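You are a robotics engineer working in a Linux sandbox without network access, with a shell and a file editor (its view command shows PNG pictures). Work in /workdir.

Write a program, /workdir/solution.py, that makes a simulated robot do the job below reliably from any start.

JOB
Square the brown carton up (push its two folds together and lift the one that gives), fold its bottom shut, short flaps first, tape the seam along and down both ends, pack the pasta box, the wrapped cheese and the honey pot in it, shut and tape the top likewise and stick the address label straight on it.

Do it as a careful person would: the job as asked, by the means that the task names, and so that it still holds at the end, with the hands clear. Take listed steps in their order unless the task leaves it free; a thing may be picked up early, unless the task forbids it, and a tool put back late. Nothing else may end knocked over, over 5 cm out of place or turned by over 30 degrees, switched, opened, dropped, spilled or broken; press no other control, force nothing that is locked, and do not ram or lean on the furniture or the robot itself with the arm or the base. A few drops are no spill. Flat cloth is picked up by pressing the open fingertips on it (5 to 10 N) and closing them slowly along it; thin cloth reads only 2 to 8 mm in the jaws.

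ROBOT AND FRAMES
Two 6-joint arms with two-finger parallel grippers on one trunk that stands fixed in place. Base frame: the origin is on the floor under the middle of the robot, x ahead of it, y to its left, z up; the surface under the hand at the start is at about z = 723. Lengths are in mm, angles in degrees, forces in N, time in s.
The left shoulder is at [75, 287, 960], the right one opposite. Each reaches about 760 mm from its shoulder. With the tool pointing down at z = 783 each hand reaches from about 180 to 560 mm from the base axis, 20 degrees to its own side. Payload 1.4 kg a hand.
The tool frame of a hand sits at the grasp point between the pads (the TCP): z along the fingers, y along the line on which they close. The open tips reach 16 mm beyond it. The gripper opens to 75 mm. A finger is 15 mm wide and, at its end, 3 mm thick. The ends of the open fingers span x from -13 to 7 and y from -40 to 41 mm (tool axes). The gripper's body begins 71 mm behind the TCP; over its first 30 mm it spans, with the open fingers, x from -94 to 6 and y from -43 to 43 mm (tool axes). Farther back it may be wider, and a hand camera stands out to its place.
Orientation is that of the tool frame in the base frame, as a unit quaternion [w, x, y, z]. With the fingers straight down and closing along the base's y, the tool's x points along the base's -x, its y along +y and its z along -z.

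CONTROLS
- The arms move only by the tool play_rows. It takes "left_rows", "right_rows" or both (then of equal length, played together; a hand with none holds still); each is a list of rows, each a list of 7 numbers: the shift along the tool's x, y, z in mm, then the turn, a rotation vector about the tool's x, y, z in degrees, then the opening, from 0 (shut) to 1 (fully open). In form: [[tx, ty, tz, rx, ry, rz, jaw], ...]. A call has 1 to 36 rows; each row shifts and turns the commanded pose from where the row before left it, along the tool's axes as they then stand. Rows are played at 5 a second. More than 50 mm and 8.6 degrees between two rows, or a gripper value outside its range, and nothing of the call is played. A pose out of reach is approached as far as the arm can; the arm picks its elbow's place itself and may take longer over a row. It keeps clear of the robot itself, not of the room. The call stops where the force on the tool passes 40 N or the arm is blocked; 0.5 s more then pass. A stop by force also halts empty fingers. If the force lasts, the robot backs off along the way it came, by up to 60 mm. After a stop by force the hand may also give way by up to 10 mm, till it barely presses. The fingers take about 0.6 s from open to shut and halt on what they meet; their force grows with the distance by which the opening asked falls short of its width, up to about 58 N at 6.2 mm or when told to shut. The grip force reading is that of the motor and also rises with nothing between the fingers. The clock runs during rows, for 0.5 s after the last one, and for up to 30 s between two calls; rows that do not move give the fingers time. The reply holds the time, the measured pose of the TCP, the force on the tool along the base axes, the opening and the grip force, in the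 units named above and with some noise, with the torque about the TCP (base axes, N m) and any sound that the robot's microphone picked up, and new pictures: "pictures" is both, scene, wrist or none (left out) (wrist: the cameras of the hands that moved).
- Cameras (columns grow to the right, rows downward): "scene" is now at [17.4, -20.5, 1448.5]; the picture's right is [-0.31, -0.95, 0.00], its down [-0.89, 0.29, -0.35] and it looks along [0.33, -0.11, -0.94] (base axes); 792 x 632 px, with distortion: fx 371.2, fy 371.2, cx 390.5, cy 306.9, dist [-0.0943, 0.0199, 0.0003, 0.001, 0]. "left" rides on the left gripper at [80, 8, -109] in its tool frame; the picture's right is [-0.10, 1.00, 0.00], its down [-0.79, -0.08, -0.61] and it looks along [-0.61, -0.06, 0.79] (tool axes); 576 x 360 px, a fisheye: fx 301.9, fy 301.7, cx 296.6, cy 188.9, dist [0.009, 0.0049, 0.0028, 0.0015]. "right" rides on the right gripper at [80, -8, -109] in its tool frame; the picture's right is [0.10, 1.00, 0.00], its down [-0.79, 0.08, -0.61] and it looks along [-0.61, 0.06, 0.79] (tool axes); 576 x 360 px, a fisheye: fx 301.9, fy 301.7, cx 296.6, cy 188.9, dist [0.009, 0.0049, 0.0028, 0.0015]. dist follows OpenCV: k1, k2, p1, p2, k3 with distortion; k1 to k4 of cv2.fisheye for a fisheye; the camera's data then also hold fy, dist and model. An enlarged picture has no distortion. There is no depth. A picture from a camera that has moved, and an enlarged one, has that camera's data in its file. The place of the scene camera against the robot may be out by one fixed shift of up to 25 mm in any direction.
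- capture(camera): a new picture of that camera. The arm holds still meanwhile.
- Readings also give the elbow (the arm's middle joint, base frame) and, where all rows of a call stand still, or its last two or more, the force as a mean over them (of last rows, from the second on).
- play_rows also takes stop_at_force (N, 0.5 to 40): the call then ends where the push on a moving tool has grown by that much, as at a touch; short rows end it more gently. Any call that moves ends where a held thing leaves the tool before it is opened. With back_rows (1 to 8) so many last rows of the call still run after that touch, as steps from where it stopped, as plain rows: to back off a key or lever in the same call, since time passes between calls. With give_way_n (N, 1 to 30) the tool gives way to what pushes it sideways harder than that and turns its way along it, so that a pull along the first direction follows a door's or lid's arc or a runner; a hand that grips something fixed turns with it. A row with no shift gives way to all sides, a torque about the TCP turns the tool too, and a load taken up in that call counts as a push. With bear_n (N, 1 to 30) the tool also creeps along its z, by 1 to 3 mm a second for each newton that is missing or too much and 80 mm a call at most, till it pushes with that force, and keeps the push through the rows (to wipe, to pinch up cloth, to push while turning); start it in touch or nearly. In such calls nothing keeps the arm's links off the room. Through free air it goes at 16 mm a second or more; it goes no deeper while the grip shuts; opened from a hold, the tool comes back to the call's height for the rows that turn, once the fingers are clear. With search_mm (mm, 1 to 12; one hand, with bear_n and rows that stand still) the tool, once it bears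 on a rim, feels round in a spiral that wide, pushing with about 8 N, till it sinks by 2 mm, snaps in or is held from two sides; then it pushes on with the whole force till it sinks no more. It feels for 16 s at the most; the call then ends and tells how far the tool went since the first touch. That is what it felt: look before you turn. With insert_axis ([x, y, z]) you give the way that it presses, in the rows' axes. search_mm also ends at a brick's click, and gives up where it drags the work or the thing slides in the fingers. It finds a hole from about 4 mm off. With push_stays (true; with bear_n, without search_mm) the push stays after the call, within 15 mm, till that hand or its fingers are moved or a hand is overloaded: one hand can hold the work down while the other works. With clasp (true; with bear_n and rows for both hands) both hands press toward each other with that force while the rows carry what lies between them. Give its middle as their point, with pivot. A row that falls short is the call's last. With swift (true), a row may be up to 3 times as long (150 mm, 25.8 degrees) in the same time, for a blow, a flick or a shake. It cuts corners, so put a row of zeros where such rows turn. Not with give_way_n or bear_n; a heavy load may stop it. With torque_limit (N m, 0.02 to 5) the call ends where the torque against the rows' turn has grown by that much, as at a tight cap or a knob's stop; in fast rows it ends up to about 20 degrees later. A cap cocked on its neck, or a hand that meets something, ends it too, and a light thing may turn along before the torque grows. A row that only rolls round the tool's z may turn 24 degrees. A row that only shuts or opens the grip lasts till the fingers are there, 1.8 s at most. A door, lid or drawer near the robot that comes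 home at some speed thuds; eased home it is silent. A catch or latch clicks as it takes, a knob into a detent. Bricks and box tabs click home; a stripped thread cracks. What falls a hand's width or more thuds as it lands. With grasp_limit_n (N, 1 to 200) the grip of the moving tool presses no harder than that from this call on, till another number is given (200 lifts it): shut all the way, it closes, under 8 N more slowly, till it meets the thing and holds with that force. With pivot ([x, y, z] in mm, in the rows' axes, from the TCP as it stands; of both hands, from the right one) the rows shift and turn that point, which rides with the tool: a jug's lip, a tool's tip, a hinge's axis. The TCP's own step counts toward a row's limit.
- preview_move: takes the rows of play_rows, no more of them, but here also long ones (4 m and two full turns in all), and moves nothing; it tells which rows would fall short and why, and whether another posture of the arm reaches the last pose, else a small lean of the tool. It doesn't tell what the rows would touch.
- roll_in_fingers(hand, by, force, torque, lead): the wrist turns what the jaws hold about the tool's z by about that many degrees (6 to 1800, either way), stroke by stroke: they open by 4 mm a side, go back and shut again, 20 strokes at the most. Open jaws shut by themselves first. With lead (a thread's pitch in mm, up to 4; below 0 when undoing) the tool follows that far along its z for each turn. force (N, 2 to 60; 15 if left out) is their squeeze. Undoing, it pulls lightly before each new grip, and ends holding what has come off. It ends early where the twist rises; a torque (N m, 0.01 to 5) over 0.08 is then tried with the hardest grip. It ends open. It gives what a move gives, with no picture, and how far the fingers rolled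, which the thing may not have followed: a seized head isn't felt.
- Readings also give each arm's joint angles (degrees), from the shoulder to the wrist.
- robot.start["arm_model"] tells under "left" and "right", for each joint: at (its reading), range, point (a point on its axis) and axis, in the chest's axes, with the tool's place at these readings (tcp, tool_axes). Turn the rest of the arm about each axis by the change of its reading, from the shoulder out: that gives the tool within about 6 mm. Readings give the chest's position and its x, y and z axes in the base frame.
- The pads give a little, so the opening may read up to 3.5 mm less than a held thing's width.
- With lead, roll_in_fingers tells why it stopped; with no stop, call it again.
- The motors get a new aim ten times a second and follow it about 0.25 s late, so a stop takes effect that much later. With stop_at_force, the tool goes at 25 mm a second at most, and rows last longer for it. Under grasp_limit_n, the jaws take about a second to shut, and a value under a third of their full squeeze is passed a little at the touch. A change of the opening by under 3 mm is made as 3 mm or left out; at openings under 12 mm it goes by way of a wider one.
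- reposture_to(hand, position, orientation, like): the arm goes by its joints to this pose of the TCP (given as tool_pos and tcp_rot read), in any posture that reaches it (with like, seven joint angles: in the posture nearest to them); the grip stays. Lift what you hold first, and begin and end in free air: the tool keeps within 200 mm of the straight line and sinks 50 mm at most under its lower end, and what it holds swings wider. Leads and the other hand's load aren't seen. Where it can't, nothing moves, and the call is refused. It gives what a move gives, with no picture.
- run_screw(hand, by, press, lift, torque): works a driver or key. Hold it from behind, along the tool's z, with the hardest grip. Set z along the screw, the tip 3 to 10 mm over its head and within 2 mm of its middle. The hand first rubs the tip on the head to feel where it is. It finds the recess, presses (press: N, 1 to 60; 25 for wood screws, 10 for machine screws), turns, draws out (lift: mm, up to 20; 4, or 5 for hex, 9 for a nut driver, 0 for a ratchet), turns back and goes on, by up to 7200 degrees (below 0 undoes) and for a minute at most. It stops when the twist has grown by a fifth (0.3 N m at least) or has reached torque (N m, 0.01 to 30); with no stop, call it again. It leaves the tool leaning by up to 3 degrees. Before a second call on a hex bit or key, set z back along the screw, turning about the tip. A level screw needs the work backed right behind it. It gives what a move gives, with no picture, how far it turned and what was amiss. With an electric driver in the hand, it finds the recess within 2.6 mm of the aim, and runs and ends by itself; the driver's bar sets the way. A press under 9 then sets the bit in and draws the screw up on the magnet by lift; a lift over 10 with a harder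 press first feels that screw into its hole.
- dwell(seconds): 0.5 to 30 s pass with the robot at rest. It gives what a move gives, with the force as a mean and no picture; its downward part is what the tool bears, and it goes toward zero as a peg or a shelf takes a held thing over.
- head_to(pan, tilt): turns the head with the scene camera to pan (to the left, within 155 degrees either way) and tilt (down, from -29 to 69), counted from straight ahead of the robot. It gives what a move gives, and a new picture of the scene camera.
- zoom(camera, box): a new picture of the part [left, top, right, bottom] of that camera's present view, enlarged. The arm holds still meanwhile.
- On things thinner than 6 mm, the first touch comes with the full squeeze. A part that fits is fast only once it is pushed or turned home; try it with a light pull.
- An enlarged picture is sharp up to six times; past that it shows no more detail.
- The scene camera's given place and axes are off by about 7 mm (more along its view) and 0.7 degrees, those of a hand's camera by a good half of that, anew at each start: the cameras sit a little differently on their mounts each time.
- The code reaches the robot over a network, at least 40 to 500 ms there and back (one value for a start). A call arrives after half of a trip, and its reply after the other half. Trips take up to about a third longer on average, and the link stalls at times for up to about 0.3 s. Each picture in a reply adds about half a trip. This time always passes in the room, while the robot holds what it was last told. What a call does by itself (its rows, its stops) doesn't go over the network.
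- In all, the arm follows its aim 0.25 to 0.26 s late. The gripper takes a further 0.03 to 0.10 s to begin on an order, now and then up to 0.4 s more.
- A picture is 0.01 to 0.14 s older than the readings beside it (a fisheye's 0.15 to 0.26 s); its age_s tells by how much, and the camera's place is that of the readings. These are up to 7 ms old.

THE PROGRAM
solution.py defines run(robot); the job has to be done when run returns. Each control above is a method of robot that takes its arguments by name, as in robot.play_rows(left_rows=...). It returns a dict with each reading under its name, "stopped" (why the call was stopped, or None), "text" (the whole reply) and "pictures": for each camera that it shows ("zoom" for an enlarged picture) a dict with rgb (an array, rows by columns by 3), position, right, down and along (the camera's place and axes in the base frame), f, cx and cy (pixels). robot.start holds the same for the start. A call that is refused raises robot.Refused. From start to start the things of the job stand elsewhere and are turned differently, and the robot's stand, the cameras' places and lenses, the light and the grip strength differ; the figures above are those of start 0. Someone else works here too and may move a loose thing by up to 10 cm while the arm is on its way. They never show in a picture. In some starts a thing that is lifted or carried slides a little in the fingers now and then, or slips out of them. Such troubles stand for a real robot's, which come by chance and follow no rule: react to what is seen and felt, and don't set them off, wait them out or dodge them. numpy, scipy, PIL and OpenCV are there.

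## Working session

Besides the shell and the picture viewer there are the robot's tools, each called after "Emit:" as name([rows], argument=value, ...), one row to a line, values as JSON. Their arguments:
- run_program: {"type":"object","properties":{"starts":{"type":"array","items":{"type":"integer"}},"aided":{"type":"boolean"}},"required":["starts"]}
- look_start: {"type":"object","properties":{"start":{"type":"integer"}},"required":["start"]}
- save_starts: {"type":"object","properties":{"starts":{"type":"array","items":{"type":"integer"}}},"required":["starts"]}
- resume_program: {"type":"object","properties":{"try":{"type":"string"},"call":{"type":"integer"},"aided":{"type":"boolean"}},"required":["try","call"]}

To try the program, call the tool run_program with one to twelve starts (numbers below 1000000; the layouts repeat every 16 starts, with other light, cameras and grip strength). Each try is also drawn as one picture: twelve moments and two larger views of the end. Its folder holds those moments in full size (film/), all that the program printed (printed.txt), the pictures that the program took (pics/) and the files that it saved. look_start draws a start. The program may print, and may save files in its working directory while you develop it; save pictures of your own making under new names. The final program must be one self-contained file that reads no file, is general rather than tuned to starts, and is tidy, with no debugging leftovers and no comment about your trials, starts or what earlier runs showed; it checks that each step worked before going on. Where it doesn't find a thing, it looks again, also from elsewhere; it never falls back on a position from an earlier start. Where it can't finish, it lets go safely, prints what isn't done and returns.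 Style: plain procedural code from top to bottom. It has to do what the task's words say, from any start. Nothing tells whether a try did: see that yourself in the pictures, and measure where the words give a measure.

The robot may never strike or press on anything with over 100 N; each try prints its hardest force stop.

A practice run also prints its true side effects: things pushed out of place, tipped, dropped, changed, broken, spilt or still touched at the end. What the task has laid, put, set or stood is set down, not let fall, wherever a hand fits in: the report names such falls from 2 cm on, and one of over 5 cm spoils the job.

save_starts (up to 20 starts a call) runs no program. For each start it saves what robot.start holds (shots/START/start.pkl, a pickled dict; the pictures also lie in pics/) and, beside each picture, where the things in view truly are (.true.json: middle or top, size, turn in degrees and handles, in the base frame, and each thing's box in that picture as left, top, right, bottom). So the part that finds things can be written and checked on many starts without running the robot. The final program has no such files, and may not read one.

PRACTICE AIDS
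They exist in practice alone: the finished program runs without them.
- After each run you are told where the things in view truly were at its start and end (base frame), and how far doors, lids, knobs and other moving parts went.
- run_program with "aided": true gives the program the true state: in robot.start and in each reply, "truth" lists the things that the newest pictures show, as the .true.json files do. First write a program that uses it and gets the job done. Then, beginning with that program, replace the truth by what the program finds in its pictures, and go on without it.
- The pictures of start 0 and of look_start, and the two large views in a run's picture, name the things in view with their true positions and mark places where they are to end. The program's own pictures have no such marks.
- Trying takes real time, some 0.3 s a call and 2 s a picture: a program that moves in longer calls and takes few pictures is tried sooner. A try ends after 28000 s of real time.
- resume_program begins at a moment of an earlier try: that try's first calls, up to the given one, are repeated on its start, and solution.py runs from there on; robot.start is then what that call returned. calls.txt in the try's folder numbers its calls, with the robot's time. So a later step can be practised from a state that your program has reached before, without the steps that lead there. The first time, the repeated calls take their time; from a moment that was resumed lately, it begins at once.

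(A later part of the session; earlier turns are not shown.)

Emit:
run_program(starts=[64,65,66,67,68,69,72,73,74,75,76,77], aided=true)

```text
start 64: the program ran to its end; ended at 1816 s after 733 calls; force stops 0; side effects: none; picture: runs/109_start64/film.png
truly, at the start (base frame, mm): pasta box middle [340.0, 210.0, 750.0], turned -87.0 degrees; brown carton inside top [310.0, -35.0, 806.0], turned -90.0 degrees; wrapped cheese middle [230.0, 200.0, 740.0], turned -147.0 degrees; honey pot middle [317.0, -559.0, 751.0], turned -86.0 degrees; address label middle [480.0, 200.0, 795.0], turned -90.0 degrees; brown carton left wall middle [355.0, 5.0, 731.0], turned to 2.0 degrees (shut 90.0, open 0.0); brown carton left bottom flap middle [268.0, 5.0, 731.0], turned to 0.0 degrees (shut 90.0, open 0.0); brown carton back wall middle [355.0, -195.0, 734.0], turned to 178.0 degrees (shut 90.0, open 0.0); brown carton back bottom flap middle [264.0, -195.0, 734.0], turned to 0.0 degrees (shut 90.0, open 0.0); brown carton left top flap middle [442.0, 5.0, 731.0], turned to 0.0 degrees (shut 90.0, open 0.0); brown carton front bottom flap middle [264.0, -35.0, 725.0], turned to 0.0 degrees (shut 90.0, open 0.0); brown carton front top flap middle [446.0, -35.0, 725.0], turned to 0.0 degrees (shut 90.0, open 0.0); label feeder middle [506.0, 200.0, 757.0], turned -90.0 degrees; brown carton back top flap middle [446.0, -195.0, 734.0], turned to 0.0 degrees (shut 90.0, open 0.0); red tape gun middle [358.0, -420.0, 749.0], turned 0.0 degrees
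truly, at the end (base frame, mm): brown carton middle [491.0, 69.0, 775.0], turned 11.0 degrees; pasta box middle [531.0, -61.0, 759.0], turned 11.0 degrees; wrapped cheese middle [493.0, 7.0, 750.0], turned -169.0 degrees; address label middle [498.0, 27.0, 828.0], turned -80.0 degrees; red tape gun middle [358.0, -419.0, 749.0], turned 0.0 degrees; carton leaflet middle [651.0, -435.0, 853.0], turned -89.0 degrees; label feeder middle [506.0, 200.0, 757.0], turned -90.0 degrees
truly, parts that move: brown carton left wall turns from 90 (shut) to 0 (open) degrees: 2 at the start, 2 to 135 on the way, 91 at the end; brown carton left bottom flap turns from 90 (shut) to 0 (open) degrees: 0 at the start, 0 to 161.2 on the way, 89.7 at the end; brown carton back wall turns from 90 (shut) to 0 (open) degrees: 178 at the start, 45 to 178 on the way, 89 at the end; brown carton back bottom flap turns from 90 (shut) to 0 (open) degrees: 0 at the start, -6.2 to 90.8 on the way, 90 at the end; brown carton left top flap turns from 90 (shut) to 0 (open) degrees: 0 at the start, 0 to 159.2 on the way, 96.9 at the end; brown carton front bottom flap turns from 90 (shut) to 0 (open) degrees: 0 at the start, 0 to 90.8 on the way, 90 at the end; brown carton front top flap turns from 90 (shut) to 0 (open) degrees: 0 at the start, -50.3 to 90.6 on the way, 90.3 at the end; brown carton back top flap turns from 90 (shut) to 0 (open) degrees: 0 at the start, -51.9 to 90.3 on the way, 90.1 at the end

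start 65: the program ran to its end; ended at 1595 s after 679 calls; force stops 0; side effects: none; picture: runs/109_start65/film.png
truly, at the start (base frame, mm): brown carton middle [347.0, -33.0, 725.0], turned -71.0 degrees; pasta box middle [466.0, 378.0, 750.0], turned -25.0 degrees; brown carton inside top [305.0, -48.0, 806.0], turned -71.0 degrees; wrapped cheese middle [313.0, 285.0, 740.0], turned -74.0 degrees; honey pot middle [277.0, -519.0, 751.0], turned 102.0 degrees; address label middle [634.0, 184.0, 795.0], turned -87.0 degrees; brown carton left wall middle [334.0, 5.0, 731.0], turned to 2.0 degrees (shut 90.0, open 0.0); brown carton front bottom flap middle [261.0, -63.0, 725.0], turned to 0.0 degrees (shut 90.0, open 0.0); brown carton left bottom flap middle [251.0, -24.0, 731.0], turned to 0.0 degrees (shut 90.0, open 0.0); brown carton left top flap middle [416.0, 34.0, 731.0], turned to 0.0 degrees (shut 90.0, open 0.0); brown carton back bottom flap middle [314.0, -214.0, 734.0], turned to 0.0 degrees (shut 90.0, open 0.0); brown carton back wall middle [400.0, -184.0, 734.0], turned to 178.0 degrees (shut 90.0, open 0.0); brown carton front top flap middle [433.0, -3.0, 725.0], turned to 0.0 degrees (shut 90.0, open 0.0); brown carton back top flap middle [486.0, -154.0, 734.0], turned to 0.0 degrees (shut 90.0, open 0.0); red tape gun middle [406.0, -376.0, 749.0], turned 0.0 degrees; label feeder middle [660.0, 185.0, 757.0], turned -87.0 degrees
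truly, at the end (base frame, mm): brown carton middle [488.0, 75.0, 775.0], turned 13.0 degrees; pasta box middle [538.0, -53.0, 759.0], turned 13.0 degrees; wrapped cheese middle [501.0, 16.0, 750.0], turned 13.0 degrees; address label middle [495.0, 34.0, 828.0], turned -77.0 degrees; red tape gun middle [407.0, -375.0, 749.0], turned -1.0 degrees
truly, parts that move: brown carton left wall turns from 90 (shut) to 0 (open) degrees: 2 at the start, 2 to 135 on the way, 90.7 at the end; brown carton front bottom flap turns from 90 (shut) to 0 (open) degrees: 0 at the start, 0 to 90.8 on the way, 90 at the end; brown carton left bottom flap turns from 90 (shut) to 0 (open) degrees: 0 at the start, 0 to 159.1 on the way, 89.7 at the end; brown carton left top flap turns from 90 (shut) to 0 (open) degrees: 0 at the start, -1.5 to 158.3 on the way, 96.4 at the end; brown carton back bottom flap turns from 90 (shut) to 0 (open) degrees: 0 at the start, -6.3 to 90.8 on the way, 90 at the end; brown carton back wall turns from 90 (shut) to 0 (open) degrees: 178 at the start, 45 to 178 on the way, 89.3 at the end; brown carton front top flap turns from 90 (shut) to 0 (open) degrees: 0 at the start, -46.1 to 90.6 on the way, 90.3 at the end; brown carton back top flap turns from 90 (shut) to 0 (open) degrees: 0 at the start, -52.3 to 90.3 on the way, 90.1 at the end

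start 66: the program ran to its end; ended at 1466 s after 681 calls; force stops 0; side effects: none; picture: runs/109_start66/film.png
truly, at the start (base frame, mm): pasta box middle [483.0, 317.0, 750.0], turned 14.0 degrees; brown carton inside top [503.0, 112.0, 806.0], turned -116.0 degrees; wrapped cheese middle [380.0, 429.0, 740.0], turned -72.0 degrees; honey pot middle [539.0, -402.0, 751.0], turned 1.0 degrees; address label middle [729.0, 291.0, 795.0], turned -79.0 degrees; brown carton right bottom flap middle [378.0, -50.0, 728.0], turned to -0.0 degrees (shut 90.0, open 0.0); brown carton back bottom flap middle [392.0, -12.0, 734.0], turned to 0.0 degrees (shut 90.0, open 0.0); brown carton back wall middle [474.0, -52.0, 734.0], turned to 178.0 degrees (shut 90.0, open 0.0); brown carton front bottom flap middle [461.0, 132.0, 725.0], turned to 0.0 degrees (shut 90.0, open 0.0); brown carton back top flap middle [556.0, -91.0, 734.0], turned to 0.0 degrees (shut 90.0, open 0.0); brown carton left bottom flap middle [482.0, 166.0, 731.0], turned to 0.0 degrees (shut 90.0, open 0.0); brown carton left wall middle [561.0, 128.0, 731.0], turned to 2.0 degrees (shut 90.0, open 0.0); red tape gun middle [519.0, -293.0, 749.0], turned -1.0 degrees
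truly, at the end (base frame, mm): brown carton middle [486.0, 123.0, 775.0], turned 16.0 degrees; pasta box middle [544.0, -1.0, 759.0], turned 16.0 degrees; wrapped cheese middle [504.0, 64.0, 750.0], turned 16.0 degrees; address label middle [501.0, 86.0, 828.0], turned -75.0 degrees; red tape gun middle [523.0, -295.0, 749.0], turned -1.0 degrees
truly, parts that move: brown carton right bottom flap turns from 90 (shut) to 0 (open) degrees: -0 at the start, -0 to 161.3 on the way, 89.7 at the end; brown carton back bottom flap turns from 90 (shut) to 0 (open) degrees: 0 at the start, -4.9 to 90.7 on the way, 90 at the end; brown carton back wall turns from 90 (shut) to 0 (open) degrees: 178 at the start, 45 to 178 on the way, 91.2 at the end; brown carton front bottom flap turns from 90 (shut) to 0 (open) degrees: 0 at the start, 0 to 90.8 on the way, 90 at the end; brown carton back top flap turns from 90 (shut) to 0 (open) degrees: 0 at the start, -48.4 to 90.3 on the way, 90.2 at the end; brown carton left bottom flap turns from 90 (shut) to 0 (open) degrees: 0 at the start, 0 to 162 on the way, 89.7 at the end; brown carton left wall turns from 90 (shut) to 0 (open) degrees: 2 at the start, 2 to 135 on the way, 88.8 at the end; brown carton front top flap turns from 90 (shut) to 0 (open) degrees: 0 at the start, -50.7 to 90.6 on the way, 90.3 at the end

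start 67: the program ran to its end; ended at 1967 s after 948 calls; force stops 1, the hardest at 40 N; side effects: none; picture: runs/109_start67/film.png
truly, at the start (base frame, mm): pasta box middle [572.0, 415.0, 750.0], turned 106.0 degrees; brown carton inside top [463.0, 145.0, 806.0], turned -100.0 degrees; wrapped cheese middle [368.0, 443.0, 740.0], turned 52.0 degrees; honey pot middle [415.0, -390.0, 751.0], turned -172.0 degrees; address label middle [760.0, 305.0, 795.0], turned -84.0 degrees; brown carton back bottom flap middle [388.0, -4.0, 734.0], turned to 0.0 degrees (shut 90.0, open 0.0); brown carton left bottom flap middle [428.0, 192.0, 731.0], turned to 0.0 degrees (shut 90.0, open 0.0); brown carton back wall middle [478.0, -21.0, 734.0], turned to 178.0 degrees (shut 90.0, open 0.0); brown carton front bottom flap middle [417.0, 153.0, 725.0], turned to 0.0 degrees (shut 90.0, open 0.0); brown carton left wall middle [514.0, 176.0, 731.0], turned to 2.0 degrees (shut 90.0, open 0.0); brown carton back top flap middle [568.0, -37.0, 734.0], turned to 0.0 degrees (shut 90.0, open 0.0); brown carton left top flap middle [600.0, 161.0, 731.0], turned to 0.0 degrees (shut 90.0, open 0.0); brown carton front top flap middle [596.0, 120.0, 725.0], turned to 0.0 degrees (shut 90.0, open 0.0); red tape gun middle [524.0, -251.0, 749.0], turned -4.0 degrees
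truly, at the end (base frame, mm): brown carton middle [500.0, 131.0, 775.0], turned 16.0 degrees; pasta box middle [563.0, 8.0, 759.0], turned 16.0 degrees; wrapped cheese middle [517.0, 75.0, 750.0], turned 16.0 degrees; address label middle [515.0, 94.0, 828.0], turned -74.0 degrees; red tape gun middle [528.0, -254.0, 749.0], turned -5.0 degrees
truly, parts that move: brown carton back bottom flap turns from 90 (shut) to 0 (open) degrees: 0 at the start, -4.8 to 90.8 on the way, 90 at the end; brown carton left bottom flap turns from 90 (shut) to 0 (open) degrees: 0 at the start, 0 to 160.6 on the way, 89.7 at the end; brown carton back wall turns from 90 (shut) to 0 (open) degrees: 178 at the start, 45 to 178 on the way, 91.9 at the end; brown carton front bottom flap turns from 90 (shut) to 0 (open) degrees: 0 at the start, 0 to 90.7 on the way, 90 at the end; brown carton left wall turns from 90 (shut) to 0 (open) degrees: 2 at the start, 2 to 135 on the way, 88.1 at the end; brown carton back top flap turns from 90 (shut) to 0 (open) degrees: 0 at the start, -49 to 90.3 on the way, 89.9 at the end; brown carton left top flap turns from 90 (shut) to 0 (open) degrees: 0 at the start, -3.4 to 164.6 on the way, 100.4 at the end; brown carton front top flap turns from 90 (shut) to 0 (open) degrees: 0 at the start, -52.1 to 90.6 on the way, 90.2 at the end

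start 68: the program ran to its end; ended at 1457 s after 669 calls; force stops 0; side effects: none; picture: runs/109_start68/film.png
truly, at the start (base frame, mm): brown carton middle [381.0, -36.0, 725.0], turned -99.0 degrees; pasta box middle [370.0, 260.0, 750.0], turned -82.0 degrees; brown carton inside top [337.0, -29.0, 806.0], turned -99.0 degrees; wrapped cheese middle [320.0, 405.0, 740.0], turned -13.0 degrees; honey pot middle [408.0, -543.0, 751.0], turned -33.0 degrees; address label middle [562.0, 274.0, 795.0], turned -70.0 degrees; brown carton front bottom flap middle [291.0, -22.0, 725.0], turned to 0.0 degrees (shut 90.0, open 0.0); brown carton left bottom flap middle [301.0, 17.0, 731.0], turned to 0.0 degrees (shut 90.0, open 0.0); brown carton back bottom flap middle [267.0, -180.0, 734.0], turned to 0.0 degrees (shut 90.0, open 0.0); brown carton back wall middle [357.0, -194.0, 734.0], turned to 178.0 degrees (shut 90.0, open 0.0); brown carton left wall middle [387.0, 4.0, 731.0], turned to 2.0 degrees (shut 90.0, open 0.0); brown carton front top flap middle [471.0, -50.0, 725.0], turned to 0.0 degrees (shut 90.0, open 0.0); brown carton left top flap middle [474.0, -9.0, 731.0], turned to 0.0 degrees (shut 90.0, open 0.0); brown carton back top flap middle [447.0, -208.0, 734.0], turned to 0.0 degrees (shut 90.0, open 0.0); label feeder middle [586.0, 283.0, 757.0], turned -70.0 degrees; red tape gun middle [398.0, -394.0, 749.0], turned 9.0 degrees
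truly, at the end (base frame, mm): brown carton middle [484.0, 77.0, 775.0], turned 16.0 degrees; pasta box middle [539.0, -48.0, 759.0], turned 16.0 degrees; wrapped cheese middle [495.0, 19.0, 750.0], turned 16.0 degrees; address label middle [497.0, 33.0, 828.0], turned -75.0 degrees; red tape gun middle [400.0, -397.0, 749.0], turned 7.0 degrees; label feeder middle [586.0, 283.0, 757.0], turned -70.0 degrees
truly, parts that move: brown carton front bottom flap turns from 90 (shut) to 0 (open) degrees: 0 at the start, 0 to 90.5 on the way, 90 at the end; brown carton left bottom flap turns from 90 (shut) to 0 (open) degrees: 0 at the start, 0 to 165.1 on the way, 89.7 at the end; brown carton back bottom flap turns from 90 (shut) to 0 (open) degrees: 0 at the start, -4.7 to 90.6 on the way, 90 at the end; brown carton back wall turns from 90 (shut) to 0 (open) degrees: 178 at the start, 45 to 178 on the way, 88 at the end; brown carton left wall turns from 90 (shut) to 0 (open) degrees: 2 at the start, 2 to 135 on the way, 92 at the end; brown carton front top flap turns from 90 (shut) to 0 (open) degrees: 0 at the start, -51.9 to 90.4 on the way, 90.2 at the end; brown carton left top flap turns from 90 (shut) to 0 (open) degrees: 0 at the start, -4.7 to 159.6 on the way, 97.3 at the end; brown carton back top flap turns from 90 (shut) to 0 (open) degrees: 0 at the start, -50.4 to 90.3 on the way, 90.1 at the end

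start 69: the program ran to its end; ended at 1642 s after 671 calls; force stops 0; side effects: none; picture: runs/109_start69/film.png
truly, at the start (base frame, mm): brown carton middle [347.0, 25.0, 725.0], turned -69.0 degrees; pasta box middle [386.0, 385.0, 750.0], turned -60.0 degrees; brown carton inside top [306.0, 9.0, 806.0], turned -69.0 degrees; wrapped cheese middle [281.0, 316.0, 740.0], turned -72.0 degrees; honey pot middle [280.0, -481.0, 751.0], turned 53.0 degrees; address label middle [569.0, 311.0, 795.0], turned -81.0 degrees; brown carton back bottom flap middle [321.0, -157.0, 734.0], turned to 0.0 degrees (shut 90.0, open 0.0); brown carton back wall middle [406.0, -124.0, 734.0], turned to 178.0 degrees (shut 90.0, open 0.0); brown carton front bottom flap middle [262.0, -8.0, 725.0], turned to 0.0 degrees (shut 90.0, open 0.0); brown carton left bottom flap middle [251.0, 30.0, 731.0], turned to 0.0 degrees (shut 90.0, open 0.0); brown carton left wall middle [333.0, 62.0, 731.0], turned to 2.0 degrees (shut 90.0, open 0.0); brown carton back top flap middle [491.0, -91.0, 734.0], turned to 0.0 degrees (shut 90.0, open 0.0); brown carton front top flap middle [432.0, 58.0, 725.0], turned to 0.0 degrees (shut 90.0, open 0.0); brown carton left top flap middle [414.0, 94.0, 731.0], turned to 0.0 degrees (shut 90.0, open 0.0); red tape gun middle [411.0, -343.0, 749.0], turned -4.0 degrees; label feeder middle [595.0, 315.0, 757.0], turned -81.0 degrees
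truly, at the end (base frame, mm): brown carton middle [488.0, 131.0, 775.0], turned 15.0 degrees; pasta box middle [547.0, 6.0, 759.0], turned 15.0 degrees; wrapped cheese middle [506.0, 73.0, 750.0], turned 15.0 degrees; address label middle [500.0, 91.0, 828.0], turned -76.0 degrees; red tape gun middle [414.0, -345.0, 749.0], turned -4.0 degrees; label feeder middle [595.0, 315.0, 757.0], turned -81.0 degrees
truly, parts that move: brown carton back bottom flap turns from 90 (shut) to 0 (open) degrees: 0 at the start, -5.5 to 90.5 on the way, 90 at the end; brown carton back wall turns from 90 (shut) to 0 (open) degrees: 178 at the start, 45 to 178 on the way, 91.9 at the end; brown carton front bottom flap turns from 90 (shut) to 0 (open) degrees: 0 at the start, 0 to 90.6 on the way, 90 at the end; brown carton left bottom flap turns from 90 (shut) to 0 (open) degrees: 0 at the start, 0 to 162 on the way, 89.7 at the end; brown carton left wall turns from 90 (shut) to 0 (open) degrees: 2 at the start, 2 to 135 on the way, 88.1 at the end; brown carton back top flap turns from 90 (shut) to 0 (open) degrees: 0 at the start, -49.4 to 90.3 on the way, 90.1 at the end; brown carton front top flap turns from 90 (shut) to 0 (open) degrees: 0 at the start, -46.9 to 90.5 on the way, 90.3 at the end; brown carton left top flap turns from 90 (shut) to 0 (open) degrees: 0 at the start, -3.8 to 161.3 on the way, 98.4 at the end

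start 72: the program ran to its end; ended at 748 s after 323 calls; force stops 0; side effects: none; picture: runs/109_start72/film.png
truly, at the start (base frame, mm): brown carton middle [505.0, 115.0, 725.0], turned -90.0 degrees; pasta box middle [392.0, 477.0, 750.0], turned -6.0 degrees; brown carton inside top [460.0, 115.0, 806.0], turned -90.0 degrees; wrapped cheese middle [414.0, 325.0, 740.0], turned -175.0 degrees; honey pot middle [376.0, -453.0, 751.0], turned 50.0 degrees; address label middle [630.0, 350.0, 795.0], turned -90.0 degrees; brown carton back bottom flap middle [414.0, -45.0, 734.0], turned to 0.0 degrees (shut 90.0, open 0.0); brown carton left bottom flap middle [418.0, 155.0, 731.0], turned to 0.0 degrees (shut 90.0, open 0.0); brown carton front bottom flap middle [414.0, 115.0, 725.0], turned to 0.0 degrees (shut 90.0, open 0.0); brown carton back wall middle [505.0, -45.0, 734.0], turned to 178.0 degrees (shut 90.0, open 0.0); brown carton left wall middle [505.0, 155.0, 731.0], turned to 2.0 degrees (shut 90.0, open 0.0); brown carton left top flap middle [592.0, 155.0, 731.0], turned to 0.0 degrees (shut 90.0, open 0.0); brown carton back top flap middle [596.0, -45.0, 734.0], turned to 0.0 degrees (shut 90.0, open 0.0); label feeder middle [656.0, 350.0, 757.0], turned -90.0 degrees; brown carton front top flap middle [596.0, 115.0, 725.0], turned to 0.0 degrees (shut 90.0, open 0.0); red tape gun middle [508.0, -270.0, 749.0], turned 0.0 degrees
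truly, at the end (base frame, mm): brown carton middle [503.0, 138.0, 847.0], turned 23.0 degrees; pasta box middle [392.0, 477.0, 750.0], turned -6.0 degrees; brown carton inside top [446.0, 64.0, 849.0], turned 23.0 degrees; wrapped cheese middle [414.0, 325.0, 740.0], turned -175.0 degrees; honey pot middle [376.0, -453.0, 751.0], turned 50.0 degrees; address label middle [630.0, 350.0, 795.0], turned -90.0 degrees; brown carton right top flap middle [396.0, 187.0, 968.0], turned to 0.0 degrees (shut 90.0, open 0.0); brown carton front top flap middle [468.0, 222.0, 847.0], turned to -0.6 degrees (shut 90.0, open 0.0); brown carton back top flap middle [317.0, 157.0, 846.0], turned to 0.9 degrees (shut 90.0, open 0.0); red tape gun middle [509.0, -272.0, 749.0], turned 0.0 degrees; brown carton right wall middle [431.0, 106.0, 968.0], turned to 91.4 degrees (shut 90.0, open 0.0); brown carton left top flap middle [391.0, 184.0, 726.0], turned to 1.2 degrees (shut 90.0, open 0.0)
truly, parts that move: brown carton back bottom flap turns from 90 (shut) to 0 (open) degrees: 0 at the start, -5.9 to 90.6 on the way, 90.5 at the end; brown carton left bottom flap turns from 90 (shut) to 0 (open) degrees: 0 at the start, 0 to 161.5 on the way, 96.6 at the end; brown carton front bottom flap turns from 90 (shut) to 0 (open) degrees: 0 at the start, 0 to 90.7 on the way, 90.6 at the end; brown carton back wall turns from 90 (shut) to 0 (open) degrees: 178 at the start, 45 to 178 on the way, 88.6 at the end; brown carton left wall turns from 90 (shut) to 0 (open) degrees: 2 at the start, 2 to 135 on the way, 91.4 at the end; brown carton left top flap turns from 90 (shut) to 0 (open) degrees: 0 at the start, 0 to 1.2 on the way, 1.2 at the end; brown carton back top flap turns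 from 90 (shut) to 0 (open) degrees: 0 at the start, 0 to 6.3 on the way, 0.9 at the end; brown carton front top flap turns from 90 (shut) to 0 (open) degrees: 0 at the start, -4.5 to 1.5 on the way, -0.6 at the end

start 73: the program ran to its end; ended at 1506 s after 665 calls; force stops 0; side effects: none; picture: runs/109_start73/film.png
truly, at the start (base frame, mm): pasta box middle [534.0, 461.0, 750.0], turned 21.0 degrees; brown carton inside top [422.0, 156.0, 806.0], turned -81.0 degrees; wrapped cheese middle [392.0, 469.0, 740.0], turned 20.0 degrees; honey pot middle [387.0, -392.0, 751.0], turned -165.0 degrees; address label middle [647.0, 389.0, 795.0], turned -94.0 degrees; brown carton back bottom flap middle [401.0, -10.0, 734.0], turned to 0.0 degrees (shut 90.0, open 0.0); brown carton front bottom flap middle [376.0, 148.0, 725.0], turned to 0.0 degrees (shut 90.0, open 0.0); brown carton back wall middle [492.0, 5.0, 734.0], turned to 178.0 degrees (shut 90.0, open 0.0); brown carton left bottom flap middle [373.0, 188.0, 731.0], turned to 0.0 degrees (shut 90.0, open 0.0); brown carton left wall middle [459.0, 202.0, 731.0], turned to 2.0 degrees (shut 90.0, open 0.0); brown carton back top flap middle [582.0, 20.0, 734.0], turned to 0.0 degrees (shut 90.0, open 0.0); brown carton left top flap middle [546.0, 217.0, 731.0], turned to 0.0 degrees (shut 90.0, open 0.0); red tape gun middle [528.0, -228.0, 749.0], turned 1.0 degrees; brown carton front top flap middle [556.0, 178.0, 725.0], turned to 0.0 degrees (shut 90.0, open 0.0)
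truly, at the end (base frame, mm): brown carton middle [488.0, 132.0, 775.0], turned 16.0 degrees; pasta box middle [546.0, 7.0, 759.0], turned 16.0 degrees; wrapped cheese middle [503.0, 75.0, 750.0], turned 16.0 degrees; address label middle [500.0, 97.0, 828.0], turned -74.0 degrees
truly, parts that move: brown carton back bottom flap turns from 90 (shut) to 0 (open) degrees: 0 at the start, -5.6 to 90.6 on the way, 90 at the end; brown carton front bottom flap turns from 90 (shut) to 0 (open) degrees: 0 at the start, 0 to 90.6 on the way, 90 at the end; brown carton back wall turns from 90 (shut) to 0 (open) degrees: 178 at the start, 45 to 178 on the way, 92.2 at the end; brown carton left bottom flap turns from 90 (shut) to 0 (open) degrees: 0 at the start, 0 to 162.1 on the way, 89.7 at the end; brown carton left wall turns from 90 (shut) to 0 (open) degrees: 2 at the start, 2 to 135 on the way, 87.8 at the end; brown carton back top flap turns from 90 (shut) to 0 (open) degrees: 0 at the start, -50.1 to 90.3 on the way, 90.1 at the end; brown carton left top flap turns from 90 (shut) to 0 (open) degrees: 0 at the start, -1.5 to 164 on the way, 100.1 at the end; brown carton front top flap turns from 90 (shut) to 0 (open) degrees: 0 at the start, -54.6 to 90.6 on the way, 90.3 at the end

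start 74: the program ran to its end; ended at 1434 s after 672 calls; force stops 0; side effects: none; picture: runs/109_start74/film.png
truly, at the start (base frame, mm): pasta box middle [517.0, 396.0, 750.0], turned 133.0 degrees; brown carton inside top [407.0, 114.0, 806.0], turned -91.0 degrees; wrapped cheese middle [321.0, 364.0, 740.0], turned 144.0 degrees; honey pot middle [398.0, -456.0, 751.0], turned 46.0 degrees; address label middle [665.0, 279.0, 795.0], turned -112.0 degrees; brown carton back bottom flap middle [356.0, -45.0, 734.0], turned to 0.0 degrees (shut 90.0, open 0.0); brown carton left bottom flap middle [365.0, 155.0, 731.0], turned to 0.0 degrees (shut 90.0, open 0.0); brown carton front bottom flap middle [360.0, 115.0, 725.0], turned to 0.0 degrees (shut 90.0, open 0.0); brown carton left wall middle [452.0, 153.0, 731.0], turned to 2.0 degrees (shut 90.0, open 0.0); brown carton back wall middle [448.0, -47.0, 734.0], turned to 178.0 degrees (shut 90.0, open 0.0); brown carton left top flap middle [540.0, 150.0, 731.0], turned to 0.0 degrees (shut 90.0, open 0.0); brown carton front top flap middle [543.0, 110.0, 725.0], turned to 0.0 degrees (shut 90.0, open 0.0); brown carton back top flap middle [539.0, -50.0, 734.0], turned to 0.0 degrees (shut 90.0, open 0.0); red tape gun middle [443.0, -330.0, 749.0], turned 4.0 degrees; label feeder middle [689.0, 269.0, 757.0], turned -112.0 degrees
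truly, at the end (base frame, mm): brown carton middle [488.0, 136.0, 775.0], turned 17.0 degrees; pasta box middle [545.0, 11.0, 759.0], turned -163.0 degrees; wrapped cheese middle [504.0, 75.0, 750.0], turned -163.0 degrees; address label middle [500.0, 96.0, 828.0], turned -73.0 degrees; red tape gun middle [452.0, -331.0, 749.0], turned 4.0 degrees
truly, parts that move: brown carton back bottom flap turns from 90 (shut) to 0 (open) degrees: 0 at the start, -5.5 to 90.9 on the way, 90 at the end; brown carton left bottom flap turns from 90 (shut) to 0 (open) degrees: 0 at the start, 0 to 160.3 on the way, 89.7 at the end; brown carton front bottom flap turns from 90 (shut) to 0 (open) degrees: 0 at the start, 0 to 91 on the way, 90 at the end; brown carton left wall turns from 90 (shut) to 0 (open) degrees: 2 at the start, 2 to 135 on the way, 90.5 at the end; brown carton back wall turns from 90 (shut) to 0 (open) degrees: 178 at the start, 45 to 178 on the way, 89.5 at the end; brown carton left top flap turns from 90 (shut) to 0 (open) degrees: 0 at the start, -3.8 to 162.6 on the way, 99.2 at the end; brown carton front top flap turns from 90 (shut) to 0 (open) degrees: 0 at the start, -52.5 to 90.4 on the way, 90.3 at the end; brown carton back top flap turns from 90 (shut) to 0 (open) degrees: 0 at the start, -54.2 to 90.3 on the way, 90.1 at the end

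start 75: the program ran to its end; ended at 1372 s after 652 calls; force stops 0; side effects: none; picture: runs/109_start75/film.png
truly, at the start (base frame, mm): brown carton middle [423.0, 155.0, 725.0], turned -75.0 degrees; pasta box middle [380.0, 426.0, 750.0], turned 135.0 degrees; brown carton inside top [380.0, 144.0, 806.0], turned -75.0 degrees; wrapped cheese middle [404.0, 553.0, 740.0], turned 29.0 degrees; honey pot middle [355.0, -373.0, 751.0], turned -99.0 degrees; address label middle [521.0, 421.0, 795.0], turned -115.0 degrees; brown carton back bottom flap middle [376.0, -23.0, 734.0], turned to 0.0 degrees (shut 90.0, open 0.0); brown carton front bottom flap middle [334.0, 131.0, 725.0], turned to 0.0 degrees (shut 90.0, open 0.0); brown carton left bottom flap middle [328.0, 171.0, 731.0], turned to 0.0 degrees (shut 90.0, open 0.0); brown carton back wall middle [464.0, 1.0, 734.0], turned to 178.0 degrees (shut 90.0, open 0.0); brown carton left wall middle [412.0, 194.0, 731.0], turned to 2.0 degrees (shut 90.0, open 0.0); label feeder middle [545.0, 410.0, 757.0], turned -115.0 degrees; brown carton left top flap middle [497.0, 216.0, 731.0], turned to 0.0 degrees (shut 90.0, open 0.0); red tape gun middle [400.0, -229.0, 749.0], turned 3.0 degrees; brown carton front top flap middle [511.0, 179.0, 725.0], turned to 0.0 degrees (shut 90.0, open 0.0); brown carton back top flap middle [552.0, 24.0, 734.0], turned to 0.0 degrees (shut 90.0, open 0.0)
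truly, at the end (base frame, mm): brown carton middle [505.0, 142.0, 775.0], turned 15.0 degrees; pasta box middle [562.0, 17.0, 759.0], turned -165.0 degrees; wrapped cheese middle [520.0, 84.0, 750.0], turned 15.0 degrees; address label middle [516.0, 106.0, 828.0], turned -73.0 degrees; label feeder middle [545.0, 410.0, 757.0], turned -115.0 degrees; red tape gun middle [400.0, -230.0, 749.0], turned 2.0 degrees
truly, parts that move: brown carton back bottom flap turns from 90 (shut) to 0 (open) degrees: 0 at the start, -4.5 to 90.8 on the way, 90 at the end; brown carton front bottom flap turns from 90 (shut) to 0 (open) degrees: 0 at the start, 0 to 90.8 on the way, 90 at the end; brown carton left bottom flap turns from 90 (shut) to 0 (open) degrees: 0 at the start, 0 to 163.8 on the way, 89.7 at the end; brown carton back wall turns from 90 (shut) to 0 (open) degrees: 178 at the start, 45 to 178 on the way, 92.4 at the end; brown carton left wall turns from 90 (shut) to 0 (open) degrees: 2 at the start, 2 to 135 on the way, 87.6 at the end; brown carton left top flap turns from 90 (shut) to 0 (open) degrees: 0 at the start, 0 to 164.7 on the way, 100.6 at the end; brown carton front top flap turns from 90 (shut) to 0 (open) degrees: 0 at the start, -54.7 to 90.5 on the way, 90.3 at the end; brown carton back top flap turns from 90 (shut) to 0 (open) degrees: 0 at the start, -51 to 90.3 on the way, 90.1 at the end

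start 76: the program ran to its end; ended at 1461 s after 675 calls; force stops 0; side effects: none; picture: runs/109_start76/film.png
truly, at the start (base frame, mm): pasta box middle [507.0, 426.0, 750.0], turned 89.0 degrees; brown carton inside top [406.0, 65.0, 806.0], turned -87.0 degrees; wrapped cheese middle [390.0, 324.0, 740.0], turned -136.0 degrees; honey pot middle [480.0, -476.0, 751.0], turned -87.0 degrees; address label middle [663.0, 313.0, 795.0], turned -95.0 degrees; brown carton left bottom flap middle [361.0, 103.0, 731.0], turned to 0.0 degrees (shut 90.0, open 0.0); brown carton left wall middle [448.0, 107.0, 731.0], turned to 2.0 degrees (shut 90.0, open 0.0); brown carton front bottom flap middle [359.0, 62.0, 725.0], turned to 0.0 degrees (shut 90.0, open 0.0); brown carton back bottom flap middle [368.0, -97.0, 734.0], turned to 0.0 degrees (shut 90.0, open 0.0); brown carton left top flap middle [535.0, 112.0, 731.0], turned to 0.0 degrees (shut 90.0, open 0.0); brown carton back wall middle [459.0, -92.0, 734.0], turned to 178.0 degrees (shut 90.0, open 0.0); brown carton front top flap middle [541.0, 72.0, 725.0], turned to 0.0 degrees (shut 90.0, open 0.0); brown carton back top flap middle [550.0, -87.0, 734.0], turned to 0.0 degrees (shut 90.0, open 0.0); label feeder middle [689.0, 311.0, 757.0], turned -95.0 degrees; red tape gun middle [489.0, -322.0, 749.0], turned 0.0 degrees
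truly, at the end (base frame, mm): brown carton middle [491.0, 123.0, 775.0], turned 15.0 degrees; pasta box middle [550.0, -2.0, 759.0], turned 15.0 degrees; wrapped cheese middle [507.0, 63.0, 750.0], turned -165.0 degrees; address label middle [501.0, 82.0, 828.0], turned -75.0 degrees; red tape gun middle [493.0, -321.0, 749.0], turned -1.0 degrees
truly, parts that move: brown carton left bottom flap turns from 90 (shut) to 0 (open) degrees: 0 at the start, 0 to 161.6 on the way, 89.7 at the end; brown carton left wall turns from 90 (shut) to 0 (open) degrees: 2 at the start, 2 to 135 on the way, 88.5 at the end; brown carton front bottom flap turns from 90 (shut) to 0 (open) degrees: 0 at the start, 0 to 90.7 on the way, 90 at the end; brown carton back bottom flap turns from 90 (shut) to 0 (open) degrees: 0 at the start, -5.1 to 90.8 on the way, 90 at the end; brown carton left top flap turns from 90 (shut) to 0 (open) degrees: 0 at the start, -3.6 to 163.3 on the way, 99.7 at the end; brown carton back wall turns from 90 (shut) to 0 (open) degrees: 178 at the start, 45 to 178 on the way, 91.5 at the end; brown carton front top flap turns from 90 (shut) to 0 (open) degrees: 0 at the start, -50.2 to 90.6 on the way, 90.3 at the end; brown carton back top flap turns from 90 (shut) to 0 (open) degrees: 0 at the start, -51.7 to 90.3 on the way, 90.1 at the end

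start 77: the program ran to its end; ended at 1354 s after 669 calls; force stops 0; side effects: none; picture: runs/109_start77/film.png
truly, at the start (base frame, mm): brown carton middle [455.0, 65.0, 725.0], turned -90.0 degrees; pasta box middle [471.0, 286.0, 750.0], turned 88.0 degrees; brown carton inside top [410.0, 65.0, 806.0], turned -90.0 degrees; wrapped cheese middle [341.0, 289.0, 740.0], turned 23.0 degrees; honey pot middle [375.0, -431.0, 751.0], turned 39.0 degrees; address label middle [580.0, 300.0, 795.0], turned -90.0 degrees; brown carton back bottom flap middle [364.0, -95.0, 734.0], turned to 0.0 degrees (shut 90.0, open 0.0); brown carton front bottom flap middle [364.0, 65.0, 725.0], turned to 0.0 degrees (shut 90.0, open 0.0); brown carton left bottom flap middle [368.0, 105.0, 731.0], turned to 0.0 degrees (shut 90.0, open 0.0); brown carton back wall middle [455.0, -95.0, 734.0], turned to 178.0 degrees (shut 90.0, open 0.0); brown carton left wall middle [455.0, 105.0, 731.0], turned to 2.0 degrees (shut 90.0, open 0.0); brown carton back top flap middle [546.0, -95.0, 734.0], turned to 0.0 degrees (shut 90.0, open 0.0); brown carton front top flap middle [546.0, 65.0, 725.0], turned to 0.0 degrees (shut 90.0, open 0.0); brown carton left top flap middle [542.0, 105.0, 731.0], turned to 0.0 degrees (shut 90.0, open 0.0); red tape gun middle [458.0, -320.0, 749.0], turned 0.0 degrees
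truly, at the end (base frame, mm): brown carton middle [483.0, 131.0, 775.0], turned 17.0 degrees; pasta box middle [539.0, 6.0, 759.0], turned -163.0 degrees; wrapped cheese middle [498.0, 70.0, 750.0], turned 17.0 degrees; address label middle [495.0, 91.0, 828.0], turned -73.0 degrees; red tape gun middle [458.0, -319.0, 749.0], turned 0.0 degrees; label feeder middle [606.0, 300.0, 757.0], turned -90.0 degrees
truly, parts that move: brown carton back bottom flap turns from 90 (shut) to 0 (open) degrees: 0 at the start, -5.2 to 90.8 on the way, 90 at the end; brown carton front bottom flap turns from 90 (shut) to 0 (open) degrees: 0 at the start, 0 to 90.8 on the way, 90 at the end; brown carton left bottom flap turns from 90 (shut) to 0 (open) degrees: 0 at the start, -1.1 to 161 on the way, 89.7 at the end; brown carton back wall turns from 90 (shut) to 0 (open) degrees: 178 at the start, 45 to 178 on the way, 89.3 at the end; brown carton left wall turns from 90 (shut) to 0 (open) degrees: 2 at the start, 2 to 135 on the way, 90.7 at the end; brown carton back top flap turns from 90 (shut) to 0 (open) degrees: 0 at the start, -51.4 to 90.3 on the way, 90.1 at the end; brown carton front top flap turns from 90 (shut) to 0 (open) degrees: 0 at the start, -49.6 to 90.6 on the way, 90.3 at the end; brown carton left top flap turns from 90 (shut) to 0 (open) degrees: 0 at the start, -3.6 to 163.3 on the way, 99.7 at the end
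```

```bash
cd /workdir && python3 dev/sum.py 109 | cut -c1-600; cat dev/sum.py
```

```text
109_start64 ca:56 su:67 squp:145 stup:160 fobo:208 <############|#######.....> tabo:324 tuov:358 pa:523 foto:575 <############|########.#.#> tato:689 {[-2.2  0.3  0. ] -0.6 0.59 1.00} stla:732 
    END
109_start65 ca:56 su:67 squp:124 stup:141 fobo:187 <############|#######.....> tabo:299 tuov:335 pa:471 foto:521 <############|############> tato:633 {[-2.9  2.7  0. ] -0.5 0.73 1.00} stla:678 
    END
109_start66 ca:56 su:67 squp:137 stup:155 fobo:201 <############|#######.....> tabo:312 tuov:348 pa:482 foto:531 <############|#######.####> tato:638 {[1.7 3.6 0. ] -0.6 0.84 1.00} stla:680 
    END
109_start67 ca:56 su:67 squp:150 stup:168 fobo:217 <############|#######.....> tabo:337 tuov:370 [478 heard: thud | stopped in row 14 (right hand): the held thing left ] 
    RETRY pack 479 the right hand has lost its hold pa:528 foto:580 <############|############> tato:700 {[56.3 23.6  0. ] -0.0 0.43 0.34} {[-6.9 23.6  0. ] 0.0 0.38 0.36} {[56.8 23.6  0. ] 0.0 0.44 0.37} 
    RETRY stick_label 870 the label is not on the carton {[56.3 23.7  0. ] 0.2 0.45 0.35} [890 stopped in row 8 (left hand): the force on the tool passed its lim] 
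    RETRY stick_label 890 stopped in row 8 (left hand): the force on the tool passed its limit at 40 N (the readings are from after the {[56.3 23.6  0. ] -0.0 0.45 0.36} {[0.8 3.8 0. ] -0.4 0.79 1.00} stla:947 
    END
109_start68 ca:56 su:67 squp:105 stup:122 fobo:170 <############|#######.....> tabo:287 tuov:320 pa:461 foto:510 <############|#########...> tato:622 {[ 2.2 -2.2  0. ] -1.3 0.71 1.00} stla:668 
    END
109_start69 ca:56 su:67 squp:118 stup:138 fobo:184 <############|#######.....> tabo:296 tuov:330 pa:463 foto:513 <############|############> tato:627 {[-1.1  1.7  0. ] -0.3 0.71 1.00} stla:670 
    END
109_start72 ca:56 su:74 squp:106 stup:123 fobo:169 <############|#######.....> tabo:275 
    RETRY turn_over 298 the carton's flap is out of reach 
    RETRY turn_over 303 the carton's flap is out of reach 
    RETRY turn_over 308 the carton's flap is out of reach 
    RETRY turn_over 313 the carton's flap is out of reach 
    RETRY turn_over 318 the carton's flap is out of reach 
    FAILED turn_over 322
109_start73 ca:56 su:67 squp:100 stup:116 fobo:164 <############|#######.....> tabo:275 [305 left hand out of reach, approached as far as the arm can: row 1 (r] tuov:325 pa:458 foto:508 <############|########....> tato:621 {[-1.9  6.8  0. ] -0.1 0.73 1.00} stla:664 
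    END
109_start74 ca:56 su:67 squp:117 stup:133 fobo:180 <############|#######.....> tabo:292 tuov:326 pa:456 foto:506 <############|#########..#> tato:625 {[0.2 1.9 0. ] 0.3 0.74 1.00} stla:671 
    END
109_start75 ca:56 su:67 squp:101 stup:119 fobo:165 <############|#######.....> tabo:278 tuov:312 pa:446 foto:496 <############|############> tato:608 {[-1.8  6.3  0. ] 2.2 0.76 1.00} stla:651 
    END
109_start76 ca:56 su:67 squp:105 stup:124 fobo:171 <############|#######.....> tabo:285 tuov:319 pa:467 foto:518 <############|############> tato:631 {[-4.1  1.3  0. ] 0.3 0.81 1.00} stla:674 
    END
109_start77 ca:56 su:67 squp:100 stup:117 fobo:177 <############|#######.....> tabo:286 tuov:319 pa:463 foto:512 <############|########..##> tato:624 {[-1.1  1.8  0. ] -0.6 0.73 1.00} stla:668 
    END
#!/usr/bin/env python3
"sum.py run: one compact report a start"
import sys,glob,re
for d in sorted(glob.glob(f'/workdir/runs/{sys.argv[1]}*'),key=lambda d:int(d.split('start')[1])):
    try: L=open(d+'/log.txt').read().split('\n')
    except OSError: continue
    o=[]
    for l in L:
        s=l.strip()
        if l.startswith('MARK'): w=s.split(); o.append('%s:%s'%(''.join(p[:2] for p in w[1].split('_')),w[2]))
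        elif l.startswith('FROM'): o.append('('+s[5:]+')')
        elif l.startswith(('FAILED','CRASH','END','RETRY','Not done')) or 'Error' in l: o.append('\n    '+s[:150])
        elif s.startswith(('TEXT','REFUSED')) and not re.fullmatch(r'TEXT \d+ heard: (snap|rip|click)(, (snap|rip|click))*',s): o.append('['+re.sub(r'\s+',' ',s[5:])[:70]+']')
        elif s.startswith('tape '): v=list(map(int,s.split()[1:])); o.append('<%s|%s>'%(''.join('#' if x>5 else '.' for x in v[:12]),''.join('#' if x>5 else '.' for x in v[12:])))
        elif s.startswith('stuck'): o.append('{'+s[6:]+'}')
    print(d.split('/')[-1],*o)
```

```bash
cd /workdir && cat src/k_flip.py && sed -n '/MARK tape_bottom/,$p' runs/109_start72/log.txt | cut -c1-260 | head -30
```

```text
# ---------------------------------------------------------------- turning the carton over

def fork_ways(grip, yaw, pitch, squeeze=0, out=0):
    """Both open hands on the carton's long walls, each with the tip of its outer finger; grip lies between these tips."""
    ways = {}
    for hand, s in SIDE.items():
        outward, axes = s * turn(Z * yaw) @ Y, turn(Z * yaw) @ turn(-Y * pitch) @ pointing(hand, 0, 30)
        ways[hand] = way(grip + outward * ((WIDTH + BOARD) / 2 + out), axes, JAW_SPAN, vec(0, s * JAW_SPAN / 2, 16), -squeeze * outward)
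    return ways


def move_forks(*steps, **options):
    move({hand: [fork_ways(*step)[hand] for step in steps] for hand in SIDE}, **options)


def stand_on_end(carton):
    """Lifts the carton by its near end, so that it swings down between the fingertips, and sets it on its far end."""
    yaw, seam = yaw_of(carton), carton["axes"][:, 0]
    grip = carton["middle"] - 95 * seam
    end = moved(carton, vec(510, np.clip(grip[1], -20, 40)), turn(Y * 90) @ turn(-Z * yaw))
    down = end["middle"] + 95 * Z
    for hand, point in fork_ways(grip - 30 * seam + 95 * Z, yaw, 45, 0, 45).items():
        travel(hand, point, rest=0)
    if has_moved(carton):
        return end
    move_forks((grip - 15 * seam + 30 * Z, yaw, 58, 0, 26), (grip, yaw, 62, 0, 22), (grip, yaw, 62, 0, 8), mm=14, rest=0.6)
    settle(*SIDE, within=2)
    move_forks((grip, yaw, 62, 12), mm=6, rest=0.4)
    #D tell('fork', off('left'), off('right'))
    arc = [down + vec(reach - 131, 0, np.sqrt(255 ** 2 - reach ** 2) - 219) for reach in (15, 50, 80, 105, 131)]
    move_forks((arc[0] + 18 * Z, yaw, 45, 12), (arc[0] + 18 * Z, 0, 12, 12), mm=10, deg=3, rest=0.6)
    #D tell('air', off('left'), off('right'))
    move_forks(*[(place, 0, 15, 12) for place in arc], mm=7, rest=0.4)
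    #D tell('down', off('left'), off('right'))
    move_forks((down, 0, 15), (down, 0, 15, 0, 20), mm=6)
    move_forks((down + vec(-15, 0, 55), 0, 23, 0, 25), (down + vec(-80, 0, 75), 0, 25, 0, 110))
    return end


def set_upright(place, yaw, leeway=1.0):
    """Brings the carton, however it lies, to stand at a place with its open end up and its seam at a heading."""
    for _ in range(8):
        carton = WORLD["carton"]
        if is_lying(carton):
            stand_on_far_end(place, yaw)
        elif is_shut(carton):
            look_at_carton(stand_on_end(carton), flaps=1, or_else=[carton], anyhow=True)
        elif norm((carton["middle"] - place)[:2]) > 12 * leeway or abs(yaw_of(carton) - yaw) > 3.5 * leeway:
            swing_round(place, yaw)
            leeway *= 1.25
        else:
            return
    raise Trouble("the carton does not get to its place")


def taping_spot():
    """The place and heading at which the carton is shut: there the arm can hold the tape gun nearly upright at its far end."""
    x, y, _ = WORLD["mat"]
    place = vec(np.clip(x - 88, 406, 422), np.clip(y + 45, -25, 30), 0)
    return place, 13.5 + place[1] / 12


def stand_up():
    """Stands the carton up, bottom uppermost, with a short flap toward each hand."""
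    x, y, _ = WORLD["mat"]
    set_upright(vec(np.clip(x - 50, 420, 440), np.clip(0, y - 80, y + 80), 0), 90, 3.5)


def turn_over():
    """Turns the carton from its open flaps onto its taped bottom, by way of its far end."""
    set_upright(*taping_spot())
MARK tape_bottom 275 t 618 23:06
  still 0.71 177 [-0.1 -0.1  0. ]
  fork #282 [ 5. -8. 11.] [-1.  4.  4.] | [517.  48. 856.] yaw 14 wall 91 B 98 99 91 90 T -0 0 1 1
  air #284 [11. -5.  2.] [7. 6. 5.] | [357.  25. 907.] yaw 2 wall 91 B 97 99 91 90 T -0 0 1 1
  down #286 [ 9. -7.  5.] [7. 5. 9.] | [480.  22. 854.] yaw 7 wall 91 B 97 99 91 90 T -0 0 1 1
  carton #291 [470.  22. 851.] yaw 3 sh -2 [92. 92. 90. 90.] 0.51 0.51 c1.00 | [451.  20. 847.] yaw -90 wall 91 B 97 98 91 90 T -0 0 1 1
  tumble ('left', (30.0), 60, 25) 4
  still 0.53 139 [-10.8  -0.3   0. ]
  carton #298 [437. 105. 851.] yaw -67 sh 1 [82. 90. 86. 90.] 0.28 0.59 c1.00 | [455.  87. 847.] yaw -90 wall 91 B 97 98 91 90 T 1 0 -1 1
  tumble ('right', (30.0), 60, 15) -12
RETRY turn_over 298 the carton's flap is out of reach
  fail #299 [ 3. -0. -0.] [ 1.  1. -3.] [-4. -4. -5.] [-2.  2. -2.] | [455.  87. 847.] yaw -90 wall 91 B 97 98 91 90 T 1 0 -1 1
Trouble while turn_over: the carton's flap is out of reach.
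  carton #303 [436. 104. 851.] yaw -67 sh 2 [84. 85. 88. 90.] 0.58 0.58 c1.00 | [455.  87. 847.] yaw -90 wall 91 B 97 98 91 90 T 1 0 -1 1
  tumble ('right', (30.0), 60, 15) -12
RETRY turn_over 303 the carton's flap is out of reach
  fail #304 [-2. -3. -2.] [-1.  1. -2.] [5. 5. 3.] [ 2. -2.  2.] | [455.  87. 847.] yaw -90 wall 91 B 97 98 91 90 T 1 0 -1 1
Trouble while turn_over: the carton's flap is out of reach.
  carton #308 [436. 104. 852.] yaw -67 sh 2 [84. 85. 88. 90.] 0.58 0.58 c1.00 | [455.  87. 847.] yaw -90 wall 91 B 97 98 91 90 T 1 0 -1 1
  tumble ('right', (30.0), 60, 15) -12
RETRY turn_over 308 the carton's flap is out of reach
  fail #309 [ 0. -1. -1.] [-1.  0. -2.] [4. 3. 3.] [0. 1. 0.] | [455.  87. 847.] yaw -90 wall 91 B 97 98 91 90 T 1 0 -1 1
Trouble while turn_over: the carton's flap is out of reach.
  carton #313 [436. 104. 851.] yaw -67 sh 2 [84. 85. 88. 90.] 0.59 0.59 c1.00 | [455.  87. 847.] yaw -90 wall 91 B 97 98 91 90 T 1 0 -1 1
  tumble ('right', (30.0), 60, 15) -12
RETRY turn_over 313 the carton's flap is out of reach
  fail #314 [ 0. -1. -0.] [-1.  2. -2.] [4. 4. 4.] [ 4. -4.  2.] | [455.  87. 847.] yaw -90 wall 91 B 97 98 91 90 T 1 0 -1 1
Trouble while turn_over: the carton's flap is out of reach.
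  carton #318 [435. 104. 852.] yaw -67 sh 2 [84. 86. 88. 90.] 0.59 0.59 c1.00 | [455.  87. 847.] yaw -90 wall 91 B 97 98 91 90 T 1 0 -1 1
  tumble ('right', (30.0), 60, 15) -12
```

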